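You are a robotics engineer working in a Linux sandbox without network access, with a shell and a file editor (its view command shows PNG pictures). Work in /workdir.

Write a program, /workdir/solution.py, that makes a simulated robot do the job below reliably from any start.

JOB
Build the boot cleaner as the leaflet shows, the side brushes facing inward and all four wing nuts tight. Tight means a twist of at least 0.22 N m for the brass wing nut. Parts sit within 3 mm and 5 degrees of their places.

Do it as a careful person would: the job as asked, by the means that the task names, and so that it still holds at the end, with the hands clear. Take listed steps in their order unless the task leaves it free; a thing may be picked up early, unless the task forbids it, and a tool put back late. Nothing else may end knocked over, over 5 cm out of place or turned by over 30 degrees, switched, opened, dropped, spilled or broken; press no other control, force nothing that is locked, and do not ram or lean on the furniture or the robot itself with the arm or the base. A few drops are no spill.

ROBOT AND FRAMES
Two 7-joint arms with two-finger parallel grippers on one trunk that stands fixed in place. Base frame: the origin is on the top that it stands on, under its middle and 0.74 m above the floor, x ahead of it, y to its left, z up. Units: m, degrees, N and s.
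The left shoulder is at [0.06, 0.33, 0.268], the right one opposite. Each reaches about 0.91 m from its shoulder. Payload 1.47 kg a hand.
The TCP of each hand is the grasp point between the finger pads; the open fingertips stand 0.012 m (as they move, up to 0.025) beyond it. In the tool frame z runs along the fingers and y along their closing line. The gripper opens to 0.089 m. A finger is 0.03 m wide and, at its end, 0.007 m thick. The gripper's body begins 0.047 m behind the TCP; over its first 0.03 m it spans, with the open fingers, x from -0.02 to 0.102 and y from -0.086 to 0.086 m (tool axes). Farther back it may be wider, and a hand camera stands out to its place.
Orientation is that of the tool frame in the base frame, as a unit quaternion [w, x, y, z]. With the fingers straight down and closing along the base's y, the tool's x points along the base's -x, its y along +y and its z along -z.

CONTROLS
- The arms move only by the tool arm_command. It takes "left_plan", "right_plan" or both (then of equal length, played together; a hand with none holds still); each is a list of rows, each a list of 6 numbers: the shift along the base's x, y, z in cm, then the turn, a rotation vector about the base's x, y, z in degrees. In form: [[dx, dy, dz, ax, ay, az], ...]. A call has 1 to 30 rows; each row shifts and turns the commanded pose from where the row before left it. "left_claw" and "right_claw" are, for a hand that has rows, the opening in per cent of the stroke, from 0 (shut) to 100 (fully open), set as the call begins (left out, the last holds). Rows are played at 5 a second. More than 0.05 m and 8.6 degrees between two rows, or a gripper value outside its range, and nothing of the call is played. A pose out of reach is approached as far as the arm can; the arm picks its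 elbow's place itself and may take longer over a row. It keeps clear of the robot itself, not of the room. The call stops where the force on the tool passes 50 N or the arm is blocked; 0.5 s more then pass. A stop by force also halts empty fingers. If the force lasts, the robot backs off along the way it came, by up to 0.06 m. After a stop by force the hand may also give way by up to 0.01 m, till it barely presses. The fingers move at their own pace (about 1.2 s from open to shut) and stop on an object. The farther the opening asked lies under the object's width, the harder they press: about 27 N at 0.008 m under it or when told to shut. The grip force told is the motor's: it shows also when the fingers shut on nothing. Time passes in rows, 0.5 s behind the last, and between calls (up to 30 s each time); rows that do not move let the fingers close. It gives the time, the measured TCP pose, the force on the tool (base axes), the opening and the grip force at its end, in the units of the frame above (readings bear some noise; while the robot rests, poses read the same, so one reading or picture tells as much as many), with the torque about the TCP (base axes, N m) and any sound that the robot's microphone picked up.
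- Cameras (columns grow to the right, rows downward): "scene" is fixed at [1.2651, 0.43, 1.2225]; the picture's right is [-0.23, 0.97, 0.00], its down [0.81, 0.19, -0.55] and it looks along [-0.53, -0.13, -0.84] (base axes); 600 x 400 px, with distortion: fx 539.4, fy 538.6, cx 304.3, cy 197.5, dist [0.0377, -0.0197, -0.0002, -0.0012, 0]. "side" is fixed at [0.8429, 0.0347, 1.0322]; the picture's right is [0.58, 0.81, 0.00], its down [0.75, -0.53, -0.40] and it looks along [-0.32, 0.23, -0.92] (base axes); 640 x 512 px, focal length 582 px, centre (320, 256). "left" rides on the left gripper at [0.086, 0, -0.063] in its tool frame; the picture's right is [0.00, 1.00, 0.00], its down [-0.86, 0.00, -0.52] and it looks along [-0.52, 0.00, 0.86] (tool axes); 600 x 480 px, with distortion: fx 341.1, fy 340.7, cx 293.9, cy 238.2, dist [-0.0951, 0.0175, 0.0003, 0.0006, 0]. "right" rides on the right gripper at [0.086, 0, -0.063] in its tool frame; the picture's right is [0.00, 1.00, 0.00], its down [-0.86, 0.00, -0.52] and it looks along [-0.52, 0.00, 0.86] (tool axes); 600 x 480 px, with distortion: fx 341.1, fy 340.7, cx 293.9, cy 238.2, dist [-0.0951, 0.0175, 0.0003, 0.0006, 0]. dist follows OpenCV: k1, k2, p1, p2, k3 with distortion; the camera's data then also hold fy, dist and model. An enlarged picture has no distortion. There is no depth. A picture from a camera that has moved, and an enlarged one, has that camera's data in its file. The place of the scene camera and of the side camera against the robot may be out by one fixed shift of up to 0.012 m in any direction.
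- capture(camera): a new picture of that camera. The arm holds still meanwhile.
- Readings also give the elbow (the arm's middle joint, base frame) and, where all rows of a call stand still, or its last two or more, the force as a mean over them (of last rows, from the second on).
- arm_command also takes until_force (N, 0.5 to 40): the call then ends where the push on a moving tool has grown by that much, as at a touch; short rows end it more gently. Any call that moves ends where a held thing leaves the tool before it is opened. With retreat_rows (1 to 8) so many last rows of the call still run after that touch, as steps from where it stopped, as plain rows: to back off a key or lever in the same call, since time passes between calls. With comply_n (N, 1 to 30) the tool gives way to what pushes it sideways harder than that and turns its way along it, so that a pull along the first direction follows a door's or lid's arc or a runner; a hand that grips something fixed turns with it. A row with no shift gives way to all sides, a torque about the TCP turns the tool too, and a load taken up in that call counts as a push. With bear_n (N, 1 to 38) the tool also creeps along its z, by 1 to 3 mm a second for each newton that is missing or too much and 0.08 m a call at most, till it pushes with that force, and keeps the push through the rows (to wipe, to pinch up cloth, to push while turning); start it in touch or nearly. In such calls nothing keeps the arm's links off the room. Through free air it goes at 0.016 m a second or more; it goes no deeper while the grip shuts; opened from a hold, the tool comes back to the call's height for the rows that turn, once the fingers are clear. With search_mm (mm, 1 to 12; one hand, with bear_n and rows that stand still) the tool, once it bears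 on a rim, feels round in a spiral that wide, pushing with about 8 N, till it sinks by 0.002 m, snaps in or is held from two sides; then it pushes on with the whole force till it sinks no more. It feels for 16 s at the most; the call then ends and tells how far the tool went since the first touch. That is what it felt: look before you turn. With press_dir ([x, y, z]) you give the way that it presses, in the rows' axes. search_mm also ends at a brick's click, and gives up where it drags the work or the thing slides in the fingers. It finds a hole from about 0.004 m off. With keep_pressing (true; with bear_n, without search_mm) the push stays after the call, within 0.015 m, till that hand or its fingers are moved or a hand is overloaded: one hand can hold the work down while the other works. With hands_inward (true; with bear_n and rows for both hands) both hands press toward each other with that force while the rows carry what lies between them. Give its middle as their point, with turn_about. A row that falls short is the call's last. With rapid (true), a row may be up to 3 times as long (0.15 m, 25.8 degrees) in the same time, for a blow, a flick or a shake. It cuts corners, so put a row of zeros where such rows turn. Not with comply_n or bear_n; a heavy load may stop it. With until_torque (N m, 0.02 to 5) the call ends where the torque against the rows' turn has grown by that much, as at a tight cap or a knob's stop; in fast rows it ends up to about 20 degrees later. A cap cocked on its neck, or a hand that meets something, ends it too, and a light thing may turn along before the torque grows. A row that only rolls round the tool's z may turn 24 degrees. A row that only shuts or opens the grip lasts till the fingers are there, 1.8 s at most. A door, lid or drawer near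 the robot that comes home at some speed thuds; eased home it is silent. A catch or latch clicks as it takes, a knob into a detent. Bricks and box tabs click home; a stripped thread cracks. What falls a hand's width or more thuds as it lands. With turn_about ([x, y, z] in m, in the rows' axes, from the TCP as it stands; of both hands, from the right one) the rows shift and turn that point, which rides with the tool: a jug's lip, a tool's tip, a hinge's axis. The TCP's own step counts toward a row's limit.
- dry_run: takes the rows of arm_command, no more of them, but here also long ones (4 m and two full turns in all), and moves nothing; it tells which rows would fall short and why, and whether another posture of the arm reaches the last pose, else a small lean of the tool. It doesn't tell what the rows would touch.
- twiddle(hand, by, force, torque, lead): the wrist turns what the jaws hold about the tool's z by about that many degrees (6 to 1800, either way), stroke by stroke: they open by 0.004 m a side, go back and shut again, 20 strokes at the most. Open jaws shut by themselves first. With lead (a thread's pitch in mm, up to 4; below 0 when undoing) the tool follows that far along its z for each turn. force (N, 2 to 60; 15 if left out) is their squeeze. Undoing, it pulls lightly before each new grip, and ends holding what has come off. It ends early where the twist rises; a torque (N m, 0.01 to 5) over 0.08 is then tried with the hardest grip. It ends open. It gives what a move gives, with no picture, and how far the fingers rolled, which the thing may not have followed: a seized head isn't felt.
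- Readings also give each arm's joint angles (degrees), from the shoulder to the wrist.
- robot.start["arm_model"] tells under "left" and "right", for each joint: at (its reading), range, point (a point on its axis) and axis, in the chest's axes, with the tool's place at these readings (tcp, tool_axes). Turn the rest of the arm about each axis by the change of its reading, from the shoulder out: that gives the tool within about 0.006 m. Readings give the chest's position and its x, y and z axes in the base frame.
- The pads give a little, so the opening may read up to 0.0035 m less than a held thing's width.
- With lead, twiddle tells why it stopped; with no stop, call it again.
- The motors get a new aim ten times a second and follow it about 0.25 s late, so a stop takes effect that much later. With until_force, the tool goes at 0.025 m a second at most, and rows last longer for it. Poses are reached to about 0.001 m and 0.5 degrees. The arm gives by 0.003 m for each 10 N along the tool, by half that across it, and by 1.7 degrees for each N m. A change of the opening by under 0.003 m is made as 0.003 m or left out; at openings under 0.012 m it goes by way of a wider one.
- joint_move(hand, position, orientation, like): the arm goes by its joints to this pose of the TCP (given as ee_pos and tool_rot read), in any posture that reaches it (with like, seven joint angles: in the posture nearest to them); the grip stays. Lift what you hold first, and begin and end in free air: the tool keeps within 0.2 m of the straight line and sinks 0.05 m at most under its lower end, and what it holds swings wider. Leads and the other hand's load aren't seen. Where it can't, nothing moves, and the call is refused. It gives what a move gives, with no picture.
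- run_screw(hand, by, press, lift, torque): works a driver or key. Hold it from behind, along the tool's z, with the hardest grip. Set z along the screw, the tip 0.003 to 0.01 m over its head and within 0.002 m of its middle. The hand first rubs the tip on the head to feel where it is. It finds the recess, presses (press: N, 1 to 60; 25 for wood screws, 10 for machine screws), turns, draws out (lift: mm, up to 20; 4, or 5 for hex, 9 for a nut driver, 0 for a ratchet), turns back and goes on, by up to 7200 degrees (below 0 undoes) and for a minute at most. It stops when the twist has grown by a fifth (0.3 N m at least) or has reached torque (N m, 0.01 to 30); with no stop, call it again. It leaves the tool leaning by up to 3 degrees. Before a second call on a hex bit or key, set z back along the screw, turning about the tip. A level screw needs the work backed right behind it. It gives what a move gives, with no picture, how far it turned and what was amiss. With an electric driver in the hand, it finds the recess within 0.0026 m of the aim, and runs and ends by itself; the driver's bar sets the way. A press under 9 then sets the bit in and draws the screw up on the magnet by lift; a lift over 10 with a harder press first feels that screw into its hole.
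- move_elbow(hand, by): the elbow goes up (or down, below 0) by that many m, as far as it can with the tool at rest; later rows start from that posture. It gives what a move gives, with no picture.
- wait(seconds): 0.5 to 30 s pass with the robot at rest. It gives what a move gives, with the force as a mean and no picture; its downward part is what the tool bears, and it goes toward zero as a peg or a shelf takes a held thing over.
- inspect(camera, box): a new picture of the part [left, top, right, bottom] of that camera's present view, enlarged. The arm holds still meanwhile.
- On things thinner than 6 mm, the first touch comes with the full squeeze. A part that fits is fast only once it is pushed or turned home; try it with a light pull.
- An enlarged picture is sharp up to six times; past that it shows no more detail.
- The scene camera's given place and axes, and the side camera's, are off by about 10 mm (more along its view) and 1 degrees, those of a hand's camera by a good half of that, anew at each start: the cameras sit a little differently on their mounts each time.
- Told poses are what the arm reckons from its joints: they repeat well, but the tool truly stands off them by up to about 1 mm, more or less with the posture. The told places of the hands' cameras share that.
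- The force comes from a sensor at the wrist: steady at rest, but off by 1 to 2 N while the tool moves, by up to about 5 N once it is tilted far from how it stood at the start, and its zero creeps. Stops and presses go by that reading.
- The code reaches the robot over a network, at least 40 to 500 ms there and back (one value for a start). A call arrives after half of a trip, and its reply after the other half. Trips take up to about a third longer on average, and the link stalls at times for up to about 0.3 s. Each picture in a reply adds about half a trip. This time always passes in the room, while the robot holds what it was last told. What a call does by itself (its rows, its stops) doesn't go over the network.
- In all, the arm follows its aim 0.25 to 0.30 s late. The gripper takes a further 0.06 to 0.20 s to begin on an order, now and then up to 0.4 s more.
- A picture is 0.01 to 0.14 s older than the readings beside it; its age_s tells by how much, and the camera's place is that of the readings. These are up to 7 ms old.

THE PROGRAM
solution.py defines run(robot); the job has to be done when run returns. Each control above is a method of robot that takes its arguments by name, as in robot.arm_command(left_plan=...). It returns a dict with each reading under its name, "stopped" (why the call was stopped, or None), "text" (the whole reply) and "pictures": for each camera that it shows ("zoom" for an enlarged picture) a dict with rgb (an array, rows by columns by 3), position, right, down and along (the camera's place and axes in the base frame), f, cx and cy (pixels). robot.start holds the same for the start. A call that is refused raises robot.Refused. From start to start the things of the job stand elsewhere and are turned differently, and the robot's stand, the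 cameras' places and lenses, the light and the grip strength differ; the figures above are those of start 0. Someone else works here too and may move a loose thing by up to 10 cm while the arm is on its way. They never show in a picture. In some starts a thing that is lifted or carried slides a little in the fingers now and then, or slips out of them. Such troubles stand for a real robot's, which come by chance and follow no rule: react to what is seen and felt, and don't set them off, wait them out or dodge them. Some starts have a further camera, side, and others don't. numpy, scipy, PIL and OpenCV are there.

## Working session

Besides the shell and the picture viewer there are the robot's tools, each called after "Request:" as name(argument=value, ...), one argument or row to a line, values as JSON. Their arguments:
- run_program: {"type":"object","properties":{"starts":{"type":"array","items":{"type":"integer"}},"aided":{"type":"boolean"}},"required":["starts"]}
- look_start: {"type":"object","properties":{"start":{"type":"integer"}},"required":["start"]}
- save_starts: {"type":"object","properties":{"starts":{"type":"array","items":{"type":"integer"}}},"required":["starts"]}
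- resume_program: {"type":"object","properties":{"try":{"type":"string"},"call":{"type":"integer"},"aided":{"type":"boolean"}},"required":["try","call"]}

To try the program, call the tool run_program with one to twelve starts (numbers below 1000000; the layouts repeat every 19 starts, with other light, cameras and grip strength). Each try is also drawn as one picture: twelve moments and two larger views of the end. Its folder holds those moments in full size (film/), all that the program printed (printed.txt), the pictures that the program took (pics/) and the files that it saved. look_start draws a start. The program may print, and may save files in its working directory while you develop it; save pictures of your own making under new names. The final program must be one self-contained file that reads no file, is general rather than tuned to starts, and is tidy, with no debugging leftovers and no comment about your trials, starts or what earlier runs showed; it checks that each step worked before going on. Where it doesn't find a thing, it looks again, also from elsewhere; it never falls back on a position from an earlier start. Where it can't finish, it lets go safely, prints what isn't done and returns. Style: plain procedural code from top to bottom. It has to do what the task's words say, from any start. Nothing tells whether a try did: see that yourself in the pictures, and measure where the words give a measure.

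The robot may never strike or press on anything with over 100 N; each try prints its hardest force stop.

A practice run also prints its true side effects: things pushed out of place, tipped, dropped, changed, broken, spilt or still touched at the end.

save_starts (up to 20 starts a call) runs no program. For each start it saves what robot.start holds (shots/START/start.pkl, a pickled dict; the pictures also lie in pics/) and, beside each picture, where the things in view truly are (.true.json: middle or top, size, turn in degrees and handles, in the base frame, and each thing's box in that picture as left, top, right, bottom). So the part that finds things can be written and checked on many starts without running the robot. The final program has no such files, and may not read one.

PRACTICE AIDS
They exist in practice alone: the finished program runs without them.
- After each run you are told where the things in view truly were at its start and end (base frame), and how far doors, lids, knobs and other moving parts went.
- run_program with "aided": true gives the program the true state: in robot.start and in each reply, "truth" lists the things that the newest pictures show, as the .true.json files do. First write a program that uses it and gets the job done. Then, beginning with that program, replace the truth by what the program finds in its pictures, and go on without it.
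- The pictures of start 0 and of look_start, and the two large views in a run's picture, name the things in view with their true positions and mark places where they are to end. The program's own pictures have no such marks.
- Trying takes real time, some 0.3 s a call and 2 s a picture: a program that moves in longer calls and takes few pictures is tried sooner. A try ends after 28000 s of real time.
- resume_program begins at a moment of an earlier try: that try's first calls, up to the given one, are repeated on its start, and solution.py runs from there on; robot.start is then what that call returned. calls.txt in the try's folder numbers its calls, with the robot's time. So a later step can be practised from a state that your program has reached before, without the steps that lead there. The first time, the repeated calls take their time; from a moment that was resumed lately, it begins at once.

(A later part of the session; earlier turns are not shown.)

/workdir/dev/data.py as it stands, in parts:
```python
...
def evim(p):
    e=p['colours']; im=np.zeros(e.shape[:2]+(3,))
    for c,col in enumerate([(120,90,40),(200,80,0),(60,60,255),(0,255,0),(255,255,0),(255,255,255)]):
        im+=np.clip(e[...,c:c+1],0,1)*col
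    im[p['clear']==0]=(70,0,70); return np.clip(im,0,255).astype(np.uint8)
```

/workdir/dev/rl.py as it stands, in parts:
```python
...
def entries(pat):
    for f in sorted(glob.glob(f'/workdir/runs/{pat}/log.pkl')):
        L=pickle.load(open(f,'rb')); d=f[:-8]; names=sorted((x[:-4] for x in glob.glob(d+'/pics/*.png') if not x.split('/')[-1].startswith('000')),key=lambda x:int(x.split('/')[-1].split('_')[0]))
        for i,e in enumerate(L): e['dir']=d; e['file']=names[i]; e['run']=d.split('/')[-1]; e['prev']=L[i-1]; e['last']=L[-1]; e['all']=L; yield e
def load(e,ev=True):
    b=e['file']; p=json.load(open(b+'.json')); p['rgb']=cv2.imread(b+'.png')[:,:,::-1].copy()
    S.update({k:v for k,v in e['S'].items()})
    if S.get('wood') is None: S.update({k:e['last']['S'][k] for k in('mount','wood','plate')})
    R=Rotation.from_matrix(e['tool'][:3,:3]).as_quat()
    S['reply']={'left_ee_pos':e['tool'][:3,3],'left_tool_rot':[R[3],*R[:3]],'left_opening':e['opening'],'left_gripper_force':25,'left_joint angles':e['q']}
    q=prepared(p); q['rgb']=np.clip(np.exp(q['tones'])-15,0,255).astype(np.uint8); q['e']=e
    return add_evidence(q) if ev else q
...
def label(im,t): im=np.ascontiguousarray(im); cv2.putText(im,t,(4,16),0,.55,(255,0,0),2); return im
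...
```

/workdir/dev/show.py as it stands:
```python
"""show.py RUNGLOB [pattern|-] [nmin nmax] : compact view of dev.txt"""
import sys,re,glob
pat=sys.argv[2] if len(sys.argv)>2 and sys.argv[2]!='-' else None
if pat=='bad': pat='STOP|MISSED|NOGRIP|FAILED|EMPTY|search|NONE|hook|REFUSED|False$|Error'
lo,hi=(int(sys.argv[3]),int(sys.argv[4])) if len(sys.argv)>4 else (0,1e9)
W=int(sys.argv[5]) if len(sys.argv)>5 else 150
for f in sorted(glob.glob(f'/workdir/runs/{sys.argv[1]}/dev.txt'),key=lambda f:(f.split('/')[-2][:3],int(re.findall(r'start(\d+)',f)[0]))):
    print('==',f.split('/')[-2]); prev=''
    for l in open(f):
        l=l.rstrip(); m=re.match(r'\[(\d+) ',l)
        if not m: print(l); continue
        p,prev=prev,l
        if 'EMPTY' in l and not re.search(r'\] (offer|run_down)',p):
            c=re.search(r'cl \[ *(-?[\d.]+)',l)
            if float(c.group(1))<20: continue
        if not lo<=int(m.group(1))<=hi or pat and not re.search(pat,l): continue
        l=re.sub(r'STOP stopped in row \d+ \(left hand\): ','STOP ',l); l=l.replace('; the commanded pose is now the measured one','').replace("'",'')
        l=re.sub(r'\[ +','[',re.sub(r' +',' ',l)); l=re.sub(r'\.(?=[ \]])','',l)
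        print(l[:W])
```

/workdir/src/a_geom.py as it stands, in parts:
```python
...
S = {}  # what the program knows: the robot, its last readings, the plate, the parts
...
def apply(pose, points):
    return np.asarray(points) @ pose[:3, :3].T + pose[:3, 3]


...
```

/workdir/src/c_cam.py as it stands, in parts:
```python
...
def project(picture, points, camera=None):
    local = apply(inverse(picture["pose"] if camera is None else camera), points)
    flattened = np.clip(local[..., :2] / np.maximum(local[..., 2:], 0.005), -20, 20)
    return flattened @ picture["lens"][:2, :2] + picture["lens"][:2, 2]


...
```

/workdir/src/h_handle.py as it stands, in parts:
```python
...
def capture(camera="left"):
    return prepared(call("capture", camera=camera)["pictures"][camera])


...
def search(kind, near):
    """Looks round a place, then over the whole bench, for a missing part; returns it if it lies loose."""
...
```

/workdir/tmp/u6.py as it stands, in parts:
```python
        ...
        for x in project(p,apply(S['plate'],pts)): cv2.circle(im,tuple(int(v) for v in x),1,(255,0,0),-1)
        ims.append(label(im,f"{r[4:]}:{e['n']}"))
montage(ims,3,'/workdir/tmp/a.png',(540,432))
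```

View /workdir/runs/031_start188/film.png

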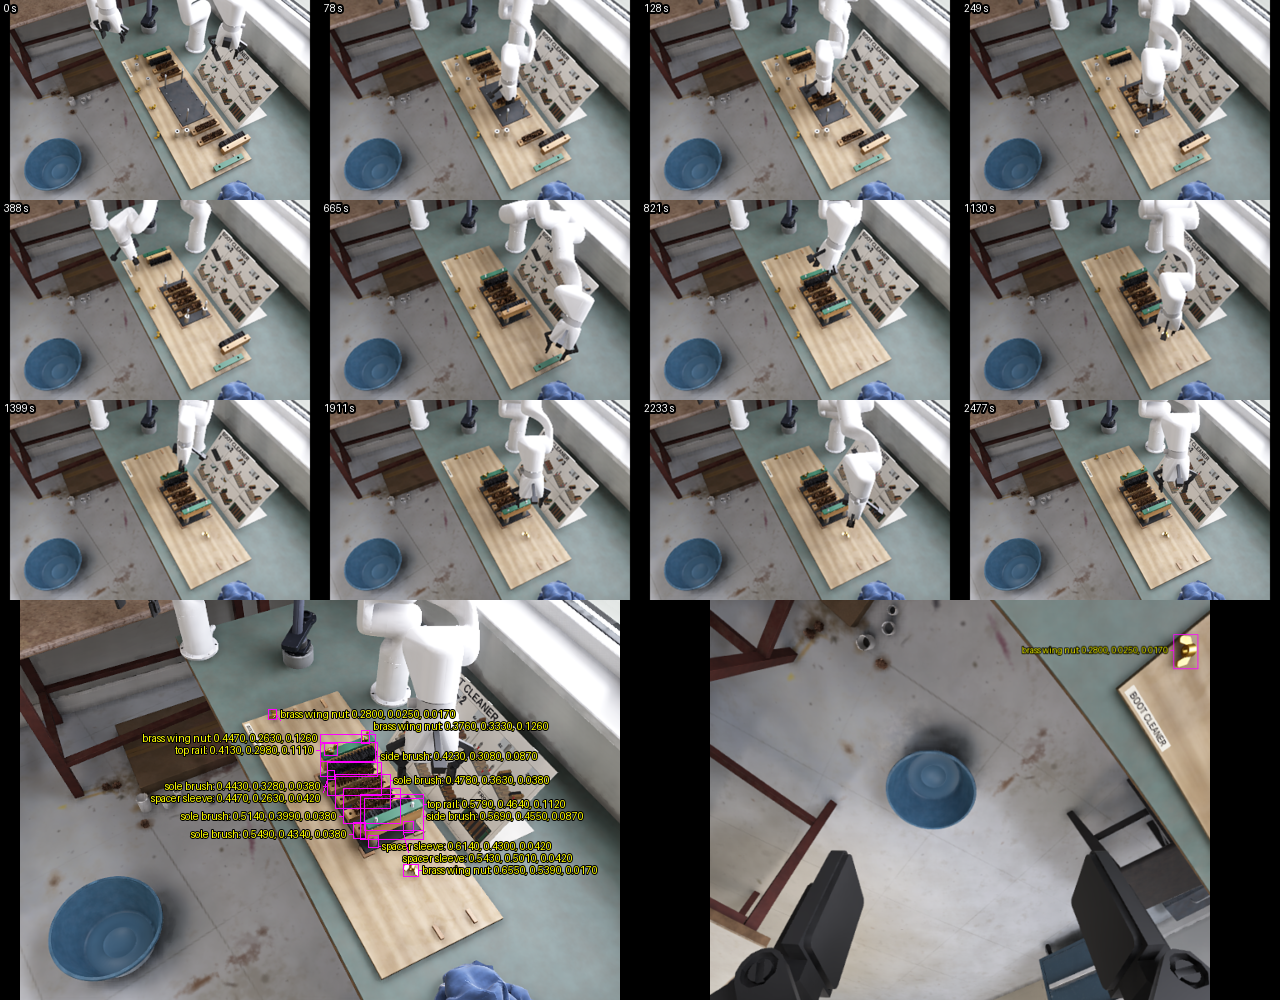

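```bash
cd /workdir/dev && python - <<'E'
from rl import *
ims=[]
for e in entries('031_start188'):
    if e['n'] in (672,676,688,692,696,700,705,710,911,921):
        p=load(e)
        q=apply(S['plate'],np.array([0.223,-0.003,0]))
        x,y=project(p,q[None])[0].astype(int)
        cut=lambda im: cv2.resize(np.pad(im,((50,50),(50,50),(0,0)))[y:y+100,x:x+100],None,fx=1.6,fy=1.6)
        ims.append(np.vstack([label(cut(p['rgb']),f"{e['n']}"),cut(evim(p))]))
cv2.imwrite('../tmp/v.png',np.hstack(ims[:8])[:,:,::-1] if len(ims)<=8 else np.hstack(ims[:2]+ims[3:5]+ims[-4:])[:,:,::-1])
E
cd ..; python dev/show.py '031_start174' 'take|put_down|search|NOGRIP|carry_out|STOP' 480 2000 170 | grep -v touch | cut -c1-130 | awk 'NR<48'
```

```text
== 031_start174
[490 828] STOP the held thing left the tool [glide, take, fill_seats] [-201.4 -78.4 69.1] F [-0.6, -0.7, -0.1] M -0.03
[492 831] take MISSED sole brush [-191 -85 10] lean 91 -> pitch -15 roll -0 yaw 38 w 42.4 proper False at [18.9 21 22.9] F 0.1
[509 859] take ok sole brush [189 15 13] lean 0 -> pitch 0 roll -0 yaw -60 w 30.0 proper True at [0 0 29.7] F 23.6
[539 905] take ok sole brush [-192 -84 7] lean 90 -> pitch 0 roll 8 yaw 35 w 43.6 proper False at [-0.1 21 32 ] F 25.7
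[550 925] put_down sole brush [-200 -100 14] lean 34 tilt 56
[566 950] take ok sole brush [-206 -111 13] lean 0 -> pitch 0 roll 0 yaw 42 w 30.0 proper True at [-0.2 0 29.9] F 21.7
[597 998] take ok sole brush [252 15 13] lean 0 -> pitch 0 roll 0 yaw -63 w 30.0 proper True at [0.3 -0 29.3] F 16.0
[634 1055] take ok sole brush [-269 65 13] lean 0 -> pitch -16 roll -0 yaw -16 w 30.0 proper True at [47.2 0 20.5] F 22.3
[644 1076] put_down sole brush [200 20 13] lean 0 tilt 15
[658 1101] take ok sole brush [200 25 13] lean 0 -> pitch 0 roll 0 yaw -62 w 30.0 proper True at [0.1 0 29.6] F 26.3
[676 1126] carry_out sole brush True cpu98
[692 1159] take ok sleeve [-81 -121 18] lean 0 -> pitch -15 roll 0 yaw -1 w 21.6 proper True at [0.1 -0 41.1] F 21.9
[721 1213] take ok sleeve [170 -130 17] lean 0 -> pitch 15 roll -0 yaw 12 w 22.0 proper True at [-0.6 0 41 ] F 20.9
[749 1259] take ok sleeve [248 -97 17] lean 0 -> pitch 15 roll -0 yaw 5 w 22.0 proper True at [-0.5 0 41.3] F 21.4
[751 1264] STOP the held thing left the tool [glide, travel, offer] [108.1 47.5 182.2] F [-1.1, 0.0, 0.5] M -0.04
[755 1269] search sleeve near [108 48 182] -> sleeve [159 41 3] lean 90 missing False
[769 1296] take ok sleeve [156 41 8] lean 80 -> pitch -15 roll 0 yaw 7 w 21.6 proper True at [-37 -0 19.7] F 23.6
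[778 1315] put_down sleeve [220 40 9] lean 100 tilt 15
[794 1347] take ok sleeve [221 41 3] lean 90 -> pitch -15 roll -0 yaw -131 w 22.0 proper True at [-23.1 0 25.4] F 26.5
[806 1370] put_down sleeve [-200 -100 18] lean 12 tilt 63
[824 1403] take ok sleeve [-196 -102 17] lean 0 -> pitch -15 roll 0 yaw -4 w 22.0 proper True at [0.8 -0 41 ] F 22.2
[853 1455] take ok sleeve [-279 -136 18] lean 0 -> pitch -15 roll 0 yaw 7 w 21.6 proper True at [0.5 -0 41.7] F 26.2
[872 1482] carry_out sleeve True cpu45
[888 1506] take ok side brush [-324 15 12] lean 0 -> pitch -0 roll -0 yaw -4 w 52.0 proper True at [0.4 14 30.5] F 23.3
[931 1579] take ok side brush [320 73 12] lean 0 -> pitch 15 roll -0 yaw -59 w 52.0 proper True at [-4.8 -14 33.5] F 26.2
[964 1633] carry_out side brush True
[980 1686] take ok top rail [392 15 3] lean 0 -> pitch 38 roll 0 yaw -39 w 24.1 proper False at [2.9 -0 33.3] F 27.3
[981 1688] STOP the held thing left the tool [glide, travel, put_down] [357.9 48.7 97.1] F [0.1, 1.7, -0.3] M -0.16
[981 1688] put_down None tilt 38
[986 1694] search top rail near [358 49 97] -> top rail [344 10 4] lean 0 missing False
[1001 1717] take ok top rail [344 10 0] lean 5 -> pitch 15 roll -0 yaw -4 w 24.4 proper True at [10.4 0 33 ] F 24.0
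[1047 1787] take ok top rail [-392 15 4] lean 0 -> pitch -0 roll 0 yaw 9 w 24.1 proper True at [-0.1 -0 25.8] F 22.4
[1049 1792] STOP the held thing left the tool [glide, travel, offer] [-214.9 5.3 168.1] F [-1.1, -0.4, -0.3] M 0.01
[1053 1797] search top rail near [-215 5 168] -> top rail [-271 8 -3] lean 0 missing False
[1067 1817] take ok top rail [-271 8 -3] lean 0 -> pitch -0 roll -0 yaw -14 w 24.1 proper True at [0.6 0 26.4] F 26.6
[1100 1864] carry_out top rail True cpu32
[1115 1889] take ok wing nut [67 -171 0] lean 90 -> pitch -0 roll -0 yaw -36 w 40.4 proper True at [-17.2 -0 17.7] F 23.4
[1128 1913] put_down wing nut [-200 -100 5] lean 22 tilt 68
[1149 1945] take ok wing nut [-203 -99 3] lean 0 -> pitch 0 roll 0 yaw -108 w 40.0 proper True at [0.2 -0 32.1] F 23.5
[1211 2100] take ok wing nut [-191 -179 0] lean 90 -> pitch -0 roll 0 yaw 112 w 40.4 proper True at [-18.2 -0 17.8] F 23.4
[1222 2120] put_down wing nut [-199 -120 5] lean 22 tilt 68
[1239 2146] take ok wing nut [-204 -119 3] lean 0 -> pitch -0 roll -0 yaw 73 w 40.0 proper True at [-0.4 0 32.6] F 23.5
[1298 2299] take ok wing nut [232 -174 0] lean 90 -> pitch 30 roll -0 yaw 19 w 16.4 proper False at [-0.1 10.6 25.8] F 27.2
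[1309 2319] put_down wing nut [220 40 1] lean 90 tilt 30
[1325 2346] take ok wing nut [224 39 0] lean 90 -> pitch -0 roll -0 yaw 30 w 40.4 proper True at [-18.2 0 17.1] F 24.0
[1336 2368] put_down wing nut [-200 -100 4] lean 22 tilt 68
```

View /workdir/tmp/v.png

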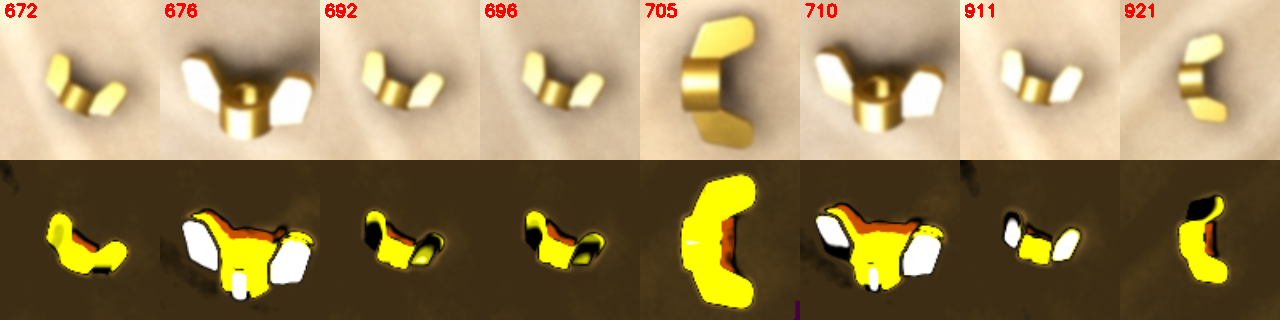

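```bash
cd /workdir && python dev/show.py '031_start174' 'take|put_down|search|NOGRIP|carry_out|STOP|NONE' 0 490 170 | grep -v touch | cut -c1-120 | head -50; python dev/show.py '031_start186' 'limit|blocked' | cut -c1-200; grep -h ELBOW runs/031_*/dev.txt | python -c "
import sys,re
R=[(eval(re.search(r'ELBOW (\[.*?\]) (\[.*?\])',l).group(1)),eval(re.search(r'ELBOW (\[.*?\]) (\[.*?\])',l).group(2)),l) for l in sys.stdin]
for q,e,l in sorted(R,key=lambda r:r[1][2])[:5]: print(re.sub(' +',' ',l.strip())[:170])
print(max(abs(r[0][2]) for r in R), sum(abs(r[0][2])>45 for r in R))"
```

```text
== 031_start174
[43 67] take ok sole brush [-190 15 13] lean 0 -> pitch 0 roll 0 yaw -26 w 30.0 proper True at [0.2 0 29.9] F 23.0
[45 72] STOP the held thing left the tool [glide, travel, offer] [-24.5 0.3 172.2] F [0.2, 0.2, 0.6] M -0.01
[49 77] search sole brush near [-25 0 172] -> sole brush [-28 -0 15] lean 90 missing False
[68 110] take ok sole brush [-29 3 16] lean 96 -> pitch 0 roll 17 yaw -45 w 45.6 proper False at [-0 21 20.8] F 27.3
[79 130] put_down sole brush [-200 -0 9] lean 107 tilt 17
[95 155] take ok sole brush [-201 -0 6] lean 97 -> pitch 0 roll 14 yaw -24 w 44.5 proper False at [0.2 21 21.1] F 27.3
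[106 175] put_down sole brush [-200 -99 19] lean 34 tilt 56
[121 201] take ok sole brush [-194 -86 7] lean 90 -> pitch -15 roll 0 yaw 38 w 42.8 proper False at [3.8 21 28.9] F 23.7
[130 217] ELBOW [41.8, 68.0, -6.4, 44.7, -14.0, 121.3, 58.0] [0.2809, 0.14, 0.3299] [glide, put_down, fit] [-216.1 -154.
[131 219] ELBOW [42.2, 65.0, -7.1, 42.1, -14.9, 126.7, 55.8] [0.277, 0.142, 0.3448] [glide, put_down, fit] [-216.4 -155.
[131 219] put_down sole brush [-200 -99 17] lean 34 tilt 57
[145 245] take ok sole brush [-193 -84 7] lean 90 -> pitch -15 roll 0 yaw 35 w 43.2 proper False at [4.5 21 28.1] F 25.3
[154 260] ELBOW [43.9, 68.7, -12.4, 44.1, -9.4, 121.4, 55.7] [0.278, 0.136, 0.3271] [glide, put_down, fit] [-216.1 -154.
[155 263] ELBOW [44.1, 65.4, -13.0, 42.0, -10.6, 126.5, 53.7] [0.2748, 0.1381, 0.3439] [glide, put_down, fit] [-215.8 -1
[155 263] put_down sole brush [-200 -100 18] lean 34 tilt 57
[180 304] take ok sole brush [-192 -86 8] lean 90 -> pitch 0 roll 23 yaw 34 w 46.0 proper False at [45 21 23.3] F 22.5
[192 326] put_down sole brush [-180 -120 18] lean 34 tilt 56
[210 355] take ok sole brush [-170 -100 7] lean 90 -> pitch -15 roll -0 yaw 39 w 43.2 proper False at [33.6 21 20.1] F 2
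[223 380] put_down sole brush [-200 -100 19] lean 34 tilt 57
[241 408] take ok sole brush [-197 -85 7] lean 90 -> pitch -15 roll 0 yaw 43 w 43.2 proper False at [4.2 21 29.8] F 24.7
[251 426] ELBOW [47.4, 70.5, -21.0, 42.7, -3.7, 121.6, 52.5] [0.2721, 0.127, 0.319] [glide, put_down, fit] [-216.7 -156.
[252 429] ELBOW [47.5, 67.1, -21.6, 41.1, -5.2, 126.5, 50.6] [0.2692, 0.13, 0.337] [glide, put_down, fit] [-216.8 -155.9
[252 429] put_down sole brush [-201 -100 17] lean 34 tilt 58
[268 457] take ok sole brush [-193 -84 7] lean 90 -> pitch -15 roll 0 yaw 37 w 42.4 proper False at [4.6 21 28.3] F 23.4
[278 476] ELBOW [42.3, 67.7, -8.0, 45.0, -12.6, 121.1, 57.3] [0.2801, 0.14, 0.331] [glide, put_down, fit] [-216.3 -154.8
[279 478] ELBOW [42.7, 64.3, -8.6, 43.2, -13.5, 126.1, 55.3] [0.276, 0.142, 0.3479] [glide, put_down, fit] [-216.6 -154.
[279 478] put_down sole brush [-200 -100 19] lean 34 tilt 57
[295 505] take ok sole brush [-191 -84 7] lean 90 -> pitch -15 roll -0 yaw 34 w 42.4 proper False at [18.9 21 24.4] F 23
[306 524] ELBOW [46.8, 65.1, -14.9, 50.8, -7.0, 118.6, 56.5] [0.266, 0.13, 0.346] [glide, put_down, fit] [-229.4 -148.2 
[307 526] put_down sole brush [-200 -100 19] lean 34 tilt 57
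[325 554] take ok sole brush [-191 -86 7] lean 90 -> pitch -15 roll -0 yaw 36 w 42.4 proper False at [18.6 21 25.6] F 23
[336 573] ELBOW [46.6, 65.4, -14.3, 50.0, -7.5, 119.2, 56.3] [0.267, 0.1301, 0.344] [glide, put_down, fit] [-229.6 -148.
[337 575] put_down sole brush [-201 -100 19] lean 34 tilt 57
[353 604] take ok sole brush [-195 -84 7] lean 90 -> pitch -15 roll -0 yaw 35 w 42.4 proper False at [4 21 28.2] F 24.0
[364 625] ELBOW [44.7, 69.4, -14.3, 43.1, -8.3, 121.9, 55.0] [0.277, 0.1339, 0.3238] [glide, put_down, fit] [-216.2 -155
[365 627] ELBOW [44.9, 65.7, -15.0, 41.7, -9.5, 126.6, 53.0] [0.2729, 0.1361, 0.343] [glide, put_down, fit] [-215.7 -154
[365 627] put_down sole brush [-200 -101 19] lean 34 tilt 57
[394 670] take ok sole brush [-189 -85 7] lean 90 -> pitch -15 roll -0 yaw 33 w 42.4 proper False at [18.7 21 24.9] F 24
[405 690] ELBOW [49.2, 66.3, -20.7, 50.1, -3.0, 119.0, 53.9] [0.262, 0.1241, 0.3409] [glide, put_down, fit] [-228.6 -147
[406 692] put_down sole brush [-200 -100 19] lean 34 tilt 57
[432 732] take ok sole brush [-189 -84 8] lean 90 -> pitch -15 roll 0 yaw 33 w 42.4 proper False at [18.1 21 24.3] F 24.
[443 750] ELBOW [46.8, 64.9, -15.1, 51.1, -6.8, 118.4, 56.4] [0.266, 0.1301, 0.3459] [glide, put_down, fit] [-228.5 -147
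[444 753] put_down sole brush [-200 -101 19] lean 34 tilt 57
[460 780] take ok sole brush [-196 -85 10] lean 91 -> pitch -15 roll -0 yaw 37 w 42.4 proper False at [2.8 21 26.1] F 24
[471 798] ELBOW [44.9, 69.4, -15.9, 43.3, -7.2, 121.8, 54.2] [0.277, 0.1341, 0.3241] [glide, put_down, fit] [-212.9 -154
[472 801] ELBOW [45.2, 66.0, -16.5, 41.4, -8.4, 126.9, 52.3] [0.2742, 0.136, 0.3411] [glide, put_down, fit] [-214 -153.8
[472 801] put_down sole brush [-199 -100 20] lean 34 tilt 57
[490 828] STOP the held thing left the tool [glide, take, fill_seats] [-201.4 -78.4 69.1] F [-0.6, -0.7, -0.1] M -0.03
== 031_start186
[777 1219] STOP the force on the tool passed its limit at 50 N (the readings are from after the [sink, put_down, fit] [-244.8 -116.9 21.7] F [-1.3, 0.
[779 1222] STOP the force on the tool passed its limit at 50 N (the readings are from after the [glide, put_down, fit] [-245.2 -116.5 21.9] F [-1.3, 0
[780 1222] STOP the force on the tool passed its limit at 50 N (the readings are from after the [grip, put_down, fit] [-244.7 -115.7 21.7] F [-1.4, 0.
[251 426] ELBOW [47.4, 70.5, -21.0, 42.7, -3.7, 121.6, 52.5] [0.2721, 0.127, 0.319] ['glide', 'put_down', 'fit'] [-216.7 -156.2 60.2]
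[364 625] ELBOW [44.7, 69.4, -14.3, 43.1, -8.3, 121.9, 55.0] [0.277, 0.1339, 0.3238] ['glide', 'put_down', 'fit'] [-216.2 -155.2 61.9]
[471 798] ELBOW [44.9, 69.4, -15.9, 43.3, -7.2, 121.8, 54.2] [0.277, 0.1341, 0.3241] ['glide', 'put_down', 'fit'] [-212.9 -154.1 62.1]
[701 1203] ELBOW [-4.7, 68.4, 0.9, 41.6, -0.7, 70.1, -42.0] [0.3508, 0.353, 0.3269] ['glide', 'lower', 'take'] [ 197.9 -146. 18.6]
[702 1206] ELBOW [-4.7, 68.4, 0.9, 41.6, -0.7, 70.1, -42.0] [0.3508, 0.353, 0.3269] ['grip', 'take', 'fill_seats'] [ 197.7 -146.2 18.4]
65.7 46
```

```bash
cd /workdir && python dev/show.py '031_start174' - 120 132 150 | grep -v ELBOW;  python dev/show.py '031_start174' - 538 551 150 | grep -v ELBOW; sed -n '121,132p' runs/031_start174/calls.txt | tr '\n' ';'; ls runs/031_start174/pics | head -8 | tr '\n' ' '; grep -h 'put_down s[oi][ld]e brush' runs/0[12]*/dev.txt | grep -v 'lean 0 ' | sed 's/  */ /g' | cut -c1-90 | tail -12; cat > solution.py <<'E'
import numpy as np, cv2
from scipy.spatial.transform import Rotation
def run(robot):
    r=robot.start
    def shot():
        p=robot.capture(camera='scene')['pictures']['scene']
        d=np.array(r['left_ee_pos'])-p['position']; x,y=[p['c'+a]+p['f']*(d@p[k])/(d@p['along']) for a,k in (('x','right'),('y','down'))]
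        robot.inspect(camera='scene',box=[int(x-50),int(y-40),int(x+50),int(y+40)]); robot.capture(camera='left')
    w,x,y,z=r['left_tool_rot']; R=Rotation.from_quat([x,y,z,w]).as_matrix(); print(r['left_ee_pos'],r['left_opening'],R[2])
    shot()
    robot.arm_command(left_plan=[[0,0,0.07+0.7*abs(R[2,1]),0,0,0]])
    robot.arm_command(left_plan=[[0]*6],left_claw=(0.0428+0.006)/0.000888); shot()
    robot.arm_command(left_plan=[[*(-4*R[:,2]).tolist(),0,0,0]]); shot()
E
```

```text
== 031_start174
[121 201] take ok sole brush [-194 -86 7] lean 90 -> pitch -15 roll 0 yaw 38 w 42.8 proper False at [3.8 21 28.9] F 23.7
[121 201] offer FAILED
[127 213] sink 3 left -0.1 at [-208.9 -121.9 32.8]
[131 219] put_down sole brush [-200 -99 17] lean 34 tilt 57
== 031_start174
[539 905] take ok sole brush [-192 -84 7] lean 90 -> pitch 0 roll 8 yaw 35 w 43.6 proper False at [-0.1 21 32 ] F 25.7
[539 905] offer FAILED
[545 918] touch [sink, put_down, fit] [-213.1 -123.2 32.4] F [-3.1, -0.4, 2.5] M -0.36
[546 919] sink 3 left 1.6 at [-213.2 -123.3 32.3]
[550 925] put_down sole brush [-200 -100 14] lean 34 tilt 56
121 200.9 s arm_command;122 203.2 s arm_command;123 206.5 s arm_command;124 207.5 s arm_command;125 208.6 s arm_command;126 209.7 s arm_command;127 213.2 s arm_command;128 214.3 s arm_command;129 215.8 s arm_command;130 216.8 s arm_command;131 219.1 s arm_command;132 221.4 s arm_command;000_left.json 000_left.png 000_right.json 000_right.png 000_scene.json 000_scene.png 000_side.json 000_side.png [147 173] put_down sole brush [-199.8 -91.1 107.6] tilt 28
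[438 506] put_down sole brush [-319.9 -151. 86.5] tilt 54
[185 271] put_down sole brush [-200. -80. 18.] lean 34 tilt 56 
```

```bash
cd /workdir; ls; wc -l src/*; cat dev/build.sh; cat dev/resume.py; cat solution.py | head -60
```

```text
dev
pics
runs
shots
solution.py
src
start0
tmp
   81 src/a_geom.py
  142 src/b_model.py
   60 src/c_cam.py
   96 src/d_move.py
  117 src/e_see.py
  412 src/f_find.py
  313 src/g_plan.py
  322 src/h_handle.py
   95 src/i_nuts.py
 1638 total
#!/bin/bash
cd /workdir
if [ "$1" = final ]; then cat src/*.py | grep -v '"dbg' > solution.py; else cat src/*.py dev/hooks.py > solution.py; fi
python -c "
import ast,sys; ast.parse(open('solution.py').read())"; python -m pyflakes solution.py 2>/dev/null; wc -l solution.py
"""resume.py RUNGLOB BODY : dev build whose run() restores S from the hook log that matches the resumed moment, then runs BODY"""
import sys,os,glob,pickle
os.system('/workdir/dev/build.sh >/dev/null')
T=[]
for f in glob.glob(f'/workdir/runs/{sys.argv[1]}/log.pkl'):
    times={int(l.split()[0]):float(l.split()[1]) for l in open(f[:-7]+'calls.txt') if l[0].isdigit()}
    L=pickle.load(open(f,'rb'))
    for e in L:
        s=dict(e['S'])
        if s.get('wood') is None: s.update({k:L[-1]['S'][k] for k in('mount','wood','plate')})
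        T.append((times[e['n']],e['tool'][:3,3],s,e['n']))
st=pickle.load(open('/workdir/shots/0/start.pkl','rb'))
blob=pickle.dumps(([(t,p,s,n) for t,p,s,n in T if len(sys.argv)<4 or n in map(int,sys.argv[3].split(','))],st['arm_model']))
import base64,zlib
open('/workdir/solution.py','a').write(f'''
import base64,zlib
def _run(robot):
    T,am=_pk.loads(zlib.decompress(base64.b64decode({base64.b64encode(zlib.compress(blob))!r})))
    r=robot.start
    t,p,s,n=min(T,key=lambda x:abs(x[0]-r['time_s'])+1e3*np.linalg.norm(x[1]-r['left_ee_pos']))
    arm={{k:np.array(v,float) for k,v in am['left'].items()}}; chest=frame(r['chest position'],np.array(r['chest axes']).T)
    S.update(s); S.update(robot=robot,reply=r,arm=arm,chest=chest,shoulder=apply(chest,arm['point'][0]),doubts=[],misses=[],searches=-1); _L['n']=n; map_heights()
    {sys.argv[2]}
''')
import numpy as np, cv2
from scipy.spatial.transform import Rotation
def run(robot):
    r=robot.start
    def shot():
        p=robot.capture(camera='scene')['pictures']['scene']
        d=np.array(r['left_ee_pos'])-p['position']; x,y=[p['c'+a]+p['f']*(d@p[k])/(d@p['along']) for a,k in (('x','right'),('y','down'))]
        robot.inspect(camera='scene',box=[int(x-50),int(y-40),int(x+50),int(y+40)]); robot.capture(camera='left')
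    w,x,y,z=r['left_tool_rot']; R=Rotation.from_quat([x,y,z,w]).as_matrix(); print(r['left_ee_pos'],r['left_opening'],R[2])
    shot()
    robot.arm_command(left_plan=[[0,0,0.07+0.7*abs(R[2,1]),0,0,0]])
    robot.arm_command(left_plan=[[0]*6],left_claw=(0.0428+0.006)/0.000888); shot()
    robot.arm_command(left_plan=[[*(-4*R[:,2]).tolist(),0,0,0]]); shot()
```

```bash
cd /workdir; cat src/h_handle.py
```

```text
# ---------------------------------------------------------------- looking round

# Places to look from when a part is missing: u, v and height, then the hand's yaw and tilt against the plate.
LOOKOUTS = ([(u, -0.06, 0.28, -90, 20) for u in (-0.27, 0, 0.26)]
            + [(u, 0.02, 0.24, -45, 20) for u in (0.28, 0.05, -0.2)]
            + [(u, -0.1, 0.22, -90, 25) for u in (-0.36, -0.18, 0, 0.18)]
            + [(u, 0, 0.22, 45, 0) for u in (0.25, 0, -0.25)])


def capture(camera="left"):
    return prepared(call("capture", camera=camera)["pictures"][camera])


def look():
    return add_evidence(capture())


def over_plate(u, v, z, yaw, tilt=0):
    return frame([*apply(S["plate"], [u, v, 0])[:2], z], fingers_down(heading(S["plate"][:3, 0]) + yaw, tilt))


def capture_from(pose):
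    glide(within_reach(pose))
    mend_posture()
    return capture()


def find_plate():
    """Finds the base plate with the hand's camera, starting where the room's camera shows it."""
    S["plate"] = spot_plate(capture("scene"))
    views = [over_plate(0, -0.03, 0.36, 90)] if S["plate"] is not None else []
    views += [frame([*(S["shoulder"] + 0.45 * toward(yaw))[:2], 0.38], fingers_down(yaw, 25))
              for yaw in (0, -30, 30, -60)]
    for view in views:
        picture = capture_from(view)
        S["plate"] = spot_plate(picture)
        if S["plate"] is not None:
            return picture
    return None


def calibrate():
    """Measures the plate and the camera's mount from several sides, and notes the parts that lie round."""
    for height in (0.2, 0.23):
        first = find_plate()
        if first is None:
            return False
        close = [capture_from(over_plate(0, 0, height, yaw)) for yaw in (90, 0, -90)]
        wide = [capture_from(over_plate(u, -0.04, 0.3, -90, 20)) for u in (0.26, 0, -0.27)]
        S["plate"], share = fit_edges([first, *close, *wide], "plate", S["plate"], S["plate"], [30, 30, 1, 0, 0, 3],
                                      [25, 14, 8, 4, 3, 2, 2, 1.5, 1, 1, 0.7], mount_give=[10, 10, 10, 1.5, 1.5, 1.5])
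        if share > 0.25:
            S["wood"] = wood_tone(wide[1])
            for picture in wide:
                take_stock(add_evidence(picture))
            return True
        S["mount"] = np.zeros(6)
        glide(at_height(tool(), 0.36))
    return False


def search(kind, near):
    """Looks round a place, then over the whole bench, for a missing part; returns it if it lies loose."""
    S["searches"] += 1
    before = [middle_of(kind, part["pose"]) for part in loose(kind)]
    views = [over_plate(u, v, z, yaw + (0, 30, -30)[S["searches"] % 3], tilt) for u, v, z, yaw, tilt in LOOKOUTS]
    views = [view_of(near), view_of(near, 70)] + sorted(views, key=lambda view: np.linalg.norm(view[:2, 3] - near[:2]))
    for view in views:
        if view is not None and reachable(view) and travel(view, width=STROKE):
            take_stock(look(), kind)
            if not missing(kind):
                fresh = (part for part in loose(kind) if not count_near(before, middle_of(kind, part["pose"])))
                return next(fresh, None)
    S["doubts"] = []
    return None


# ---------------------------------------------------------------- carrying

def travel(goal, held=None, width=None):
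    """Takes the hand to a pose: up, across over whatever stands between, and down."""
    points = bulk(held, max(opening(), width or 0))
    start, over = aloft(tool(), held), aloft(goal, held)
    heights = np.maximum(S["wide heights"], 0.05)
    way = between(start, over, np.linspace(0, 1, 40), S["reply"]["left_joint angles"][6])
    level = max(pose[2, 3] - clearance(apply(pose, points), heights) for pose in way) + (0.03 if held else 0.02)
    risen = tool()[2, 3] > level - 0.005 or glide(within_reach(at_height(start, level)), gently=bool(held))
    across = risen and glide(within_reach(at_height(over, max(level, goal[2, 3]))), width, gently=bool(held))
    mend_posture()
    return across and lower(goal, held)


def lower(goal, held=None, force=6):
    """Goes down to a pose, briskly through free air and by feel near things; tells whether nothing was met."""
    margin = (0.025 if held else 0.012) - clearance(apply(goal, bulk(held, opening())), S["wide heights"])
    free = raised(goal, max(margin, 0))
    if tool()[2, 3] > free[2, 3] + 0.003 or margin <= 0:
        if not glide(free):
            return False
        come_to_rest()
    return margin <= 0 or glide(goal, until_force=force)


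def settle(goal):
    """Trims the tool's place sideways till the readings agree with a pose."""
    for _ in range(3):
        error = (goal - tool())[:2, 3]
        if np.linalg.norm(error) < 0.0004:
            return
        glide(frame([*(-0.25 * error), 0]) @ goal)


def sink(goal, force, slow=3, rock=0.0):
    """Goes straight down toward a pose, the last rows slow, till the tool is held up; returns the height left."""
    for _ in range(6):
        height = (tool() - goal)[2, 3]
        lifts = np.cumsum([0] + ([max(0.002, height / 29)] * 29 if rock else [0.002] * slow + [0.04] * 9))
        way = [frame(goal[:3, 3] + UP * lift, spin(rock * toward(90 * n) * (lift > 0)) @ goal[:3, :3])
               for n, lift in enumerate(lifts[lifts < max(height - 0.0005, 1e-6)][::-1])]
        rows = rows_through([tool() if rock else raised(goal, height)] + way)
        stopped = call("arm_command", left_plan=rows, until_force=force)["stopped"]
        if not stopped or (tool() - goal)[2, 3] > height - 0.001:
            break
    return tool()[2, 3] - goal[2, 3]


def squeezing():
    return S["reply"]["left_gripper_force"] > 8 and opening() > 0.003


def still_held(held):
    """Looks at the part in the hand and corrects where it sits; tells whether it is still there."""
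    if squeezing() and held["proper"]:
        held["pose"] = in_hand(add_evidence(capture(), 0.11), held)
    return squeezing()


def above_grip(held):
    """The pose over a grip from which the part is looked at once more."""
    lowest = hand_at(held["tool"], held["opening"])[:, 2].min()
    top = apply(held["tool"] @ held["pose"], KINDS[held["kind"]]["corners"])[:, 2].max()
    return raised(held["tool"], max(0.066, top + 0.02) - lowest)


def approach(part):
    """Finds a part afresh from above, then from close by; returns it, and its grip with the hand over it."""
    kind, middle = part["kind"], middle_of(part["kind"], part["pose"])
    view = view_of(middle)
    if view is None:
        doubt(part)
    if view is None or not travel(view, width=STROKE):
        return None, None
    views = [look()]
    take_stock(views[0], kind)
    part = min(loose(kind), key=lambda other: np.linalg.norm(middle_of(kind, other["pose"]) - middle), default=None)
    if not part or np.linalg.norm((middle_of(kind, part["pose"]) - middle)[:2]) > 0.04:
        return None, None
    while True:
        held = choose_grip(kind, part["pose"])
        stand = above_grip(held) if held else view_of(middle, 70)
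        if stand is None or not held and len(views) > 1:
            doubt(part)
            return None, None
        near = len(views) > 1 and np.linalg.norm((stand - tool()) * [1, 1, 1, 15]) < 0.3
        width = held["opening"] if held else None
        if not (glide(stand, width, until_force=15) if near else travel(stand, width=width)):
            return part, None
        if near or len(views) > 2:
            return part, held
        views.append(look())
        pose = located(views, part)
        if pose is None:
            doubt(part)
            return None, None
        part["pose"] = pose


def take(part, held):
    """Goes down, closes the fingers on a part and lifts it; tells whether it came along."""
    lower(held["tool"])
    if tool()[2, 3] < held["tool"][2, 3] + 0.003:
        grip(held["width"] - 0.009)
        if not held["proper"]:
            grip(opening() - 0.009 if squeezing() else 0.004)
        if squeezing():
            held["proper"] &= abs(opening() - held["width"]) < 0.004
            held.update(tool=tool(), pose=inverse(tool()) @ held["tool"] @ held["pose"], width=opening())
            held["pose"] = squared(held)
            if glide(above_grip(held), until_force=20) and squeezing():
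                forget(part)
                return True
            if squeezing():
                sink(held["tool"], 4)
        else:
            doubt(part)
        grip(held["opening"])
    S["misses"].append(held["tool"])
    glide(above_grip(held))
    return False


def put_down(held):
    """Sets a held part on a free part of the board, upright or nearer to it if the grip allows; returns the part."""
    kind = held["kind"]
    turns = [(turn, 0.004) for turn in rightings(held)] + [((held["tool"] @ held["pose"])[:3, :3], 0.012)]
    places = (free_place(held, turn, drop) for turn, drop in turns)
    place = next((place for place in places if place is not None), held["tool"])
    for _ in range(2):
        if squeezing() and travel(raised(place, 0.035), held):
            break
    if not squeezing():
        return None
    come_to_rest()
    sink(at_height(tool(), place[2, 3] - np.clip(hand_gap(place, opening()) - 0.0015, -0.0015, 0.008)), 3, slow=10)
    part = {"kind": kind, "pose": tool() @ held["pose"]}
    glide(raised(tool(), 0.0007 + 0.007 * abs(tool()[2, 1])))
    grip(held["width"] + spare_at(tool()))
    if abs(tool()[2, 1]) > 0.45:
        glide(tool() @ frame(-0.04 * UP))
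    glide(raised(tool(), 0.05), gently=True)
    S["loose"].append(part)
    map_heights()
    return part


# ---------------------------------------------------------------- putting parts in their seats

def offer(held):
    """Lowers a held part onto its pins or studs; returns the plan that got it there, or None."""
    kind, lead = held["kind"], HANDLING[held["kind"]]["lead"]
    shifts = [0 * X, 0 * X] + [0.0016 * toward(yaw) for yaw in (0, 180, 90, 270)]
    for _ in range(9):
        plan, before = shifts and squeezing() and seat_for(held), held["pose"]
        if not plan:
            break
        ready = frame(shifts[0]) @ raised(plan["tool"], lead - plan["drop"] + 0.005)
        if not travel(raised(ready, 0.025), held) or not still_held(held) or held["pose"] is not before:
            continue
        if lower(ready, held):
            settle(ready)
        goal = frame(shifts.pop(0)) @ raised(plan["tool"], -0.003)
        left = sink(goal, 4) - 0.003 + plan["drop"]
        if squeezing() and left < lead - (0.0015 if kind == "wing nut" else 0.005):
            if kind not in SMALL and left - plan["drop"] > 0.001:
                sink(goal, 15, rock=1.0)
            return plan
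        glide(raised(tool(), 0.01))
    return None


def press_home(kind, seat):
    """Feels with the shut fingertips whether both ends of a part on two studs are down, and pushes them if not."""
    pose, top = seat_pose(seat), KINDS[kind]["solids"][0]["corners"][:, 2].max() + tip_length(0)
    turn = fingers_down(heading(S["plate"][:3, 0]) - 90)
    ends = [frame(apply(pose, [x, 0, top]), turn) for x in (0.026, -0.026)]
    clear = HANDLING[kind]["lead"] + 0.006
    if not travel(raised(ends[0], clear + 0.02), width=0):
        return
    heights = [clear, clear]
    for force in (6, 6, 10, 10, 15, 15, 20, 20, 25, 25):
        if max(heights) < 0.002:
            break
        glide(raised(ends[0], max(heights) + 0.008))
        come_to_rest()
        heights = [heights[1], sink(raised(ends[0], -0.002 - force / 3300), force) - 0.002 - force / 3300]
        glide(raised(ends[0], max(heights) + 0.008))
        ends.reverse()
    glide(aloft(tool()))


def fit(held):
    """Puts a held part in its seat or, failing that, down on the board; returns the part if it lies loose again."""
    kind, plan = held["kind"], offer(held)
    if not plan:
        return put_down(held) if squeezing() else None
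    if kind == "wing nut":
        run_down(held, plan)
    grip(held["width"] + (0.014 if kind == "wing nut" else 0.007))
    glide(aloft(tool()))
    if kind in ("side brush", "top rail"):
        press_home(kind, plan["seat"])
    glide(tool(), 0.06)
    check_seat(look(), kind, plan["seat"], felt=True)
    return None


def fill_seats(kind):
    """Fills every open seat of a kind, looking for parts that have gone astray; tells whether it did."""
    part, tried, place, searches = None, [], S["plate"][:3, 3], 0
    for _ in range(20 + 8 * len(STEPS[kind])):
        if missing(kind) and not part:
            part = search(kind, place)
            searches += missing(kind)
        if not open_seats(kind) or searches > 3 and not loose(kind):
            break
        part = part or min(loose(kind), default=None, key=lambda other: (
            count_near(tried, middle_of(kind, other["pose"])), np.linalg.norm((other["pose"] - S["plate"])[:3, 3])))
        if not part:
            continue
        place = middle_of(kind, part["pose"])
        part, held = approach(part)
        if held and take(part, held):
            part = fit(held)
            place = tool()[:3, 3]
        else:
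            tried.append(place)
            part = None
    return not open_seats(kind)


def carry_out(kind):
    """One step of the leaflet, with a look at its parts in their seats before the next; tells whether it is done."""
    if not fill_seats(kind):
        return False
    travel(over_plate(0, -0.03, 0.26, -90, 20), width=STROKE)
    picture = look()
    for part in [part for part in S["fitted"] if part["kind"] == kind and in_sight(picture, part)]:
        vacate(part)
        check_seat(picture, kind, part["seat"], felt=True)
    return fill_seats(kind)
```

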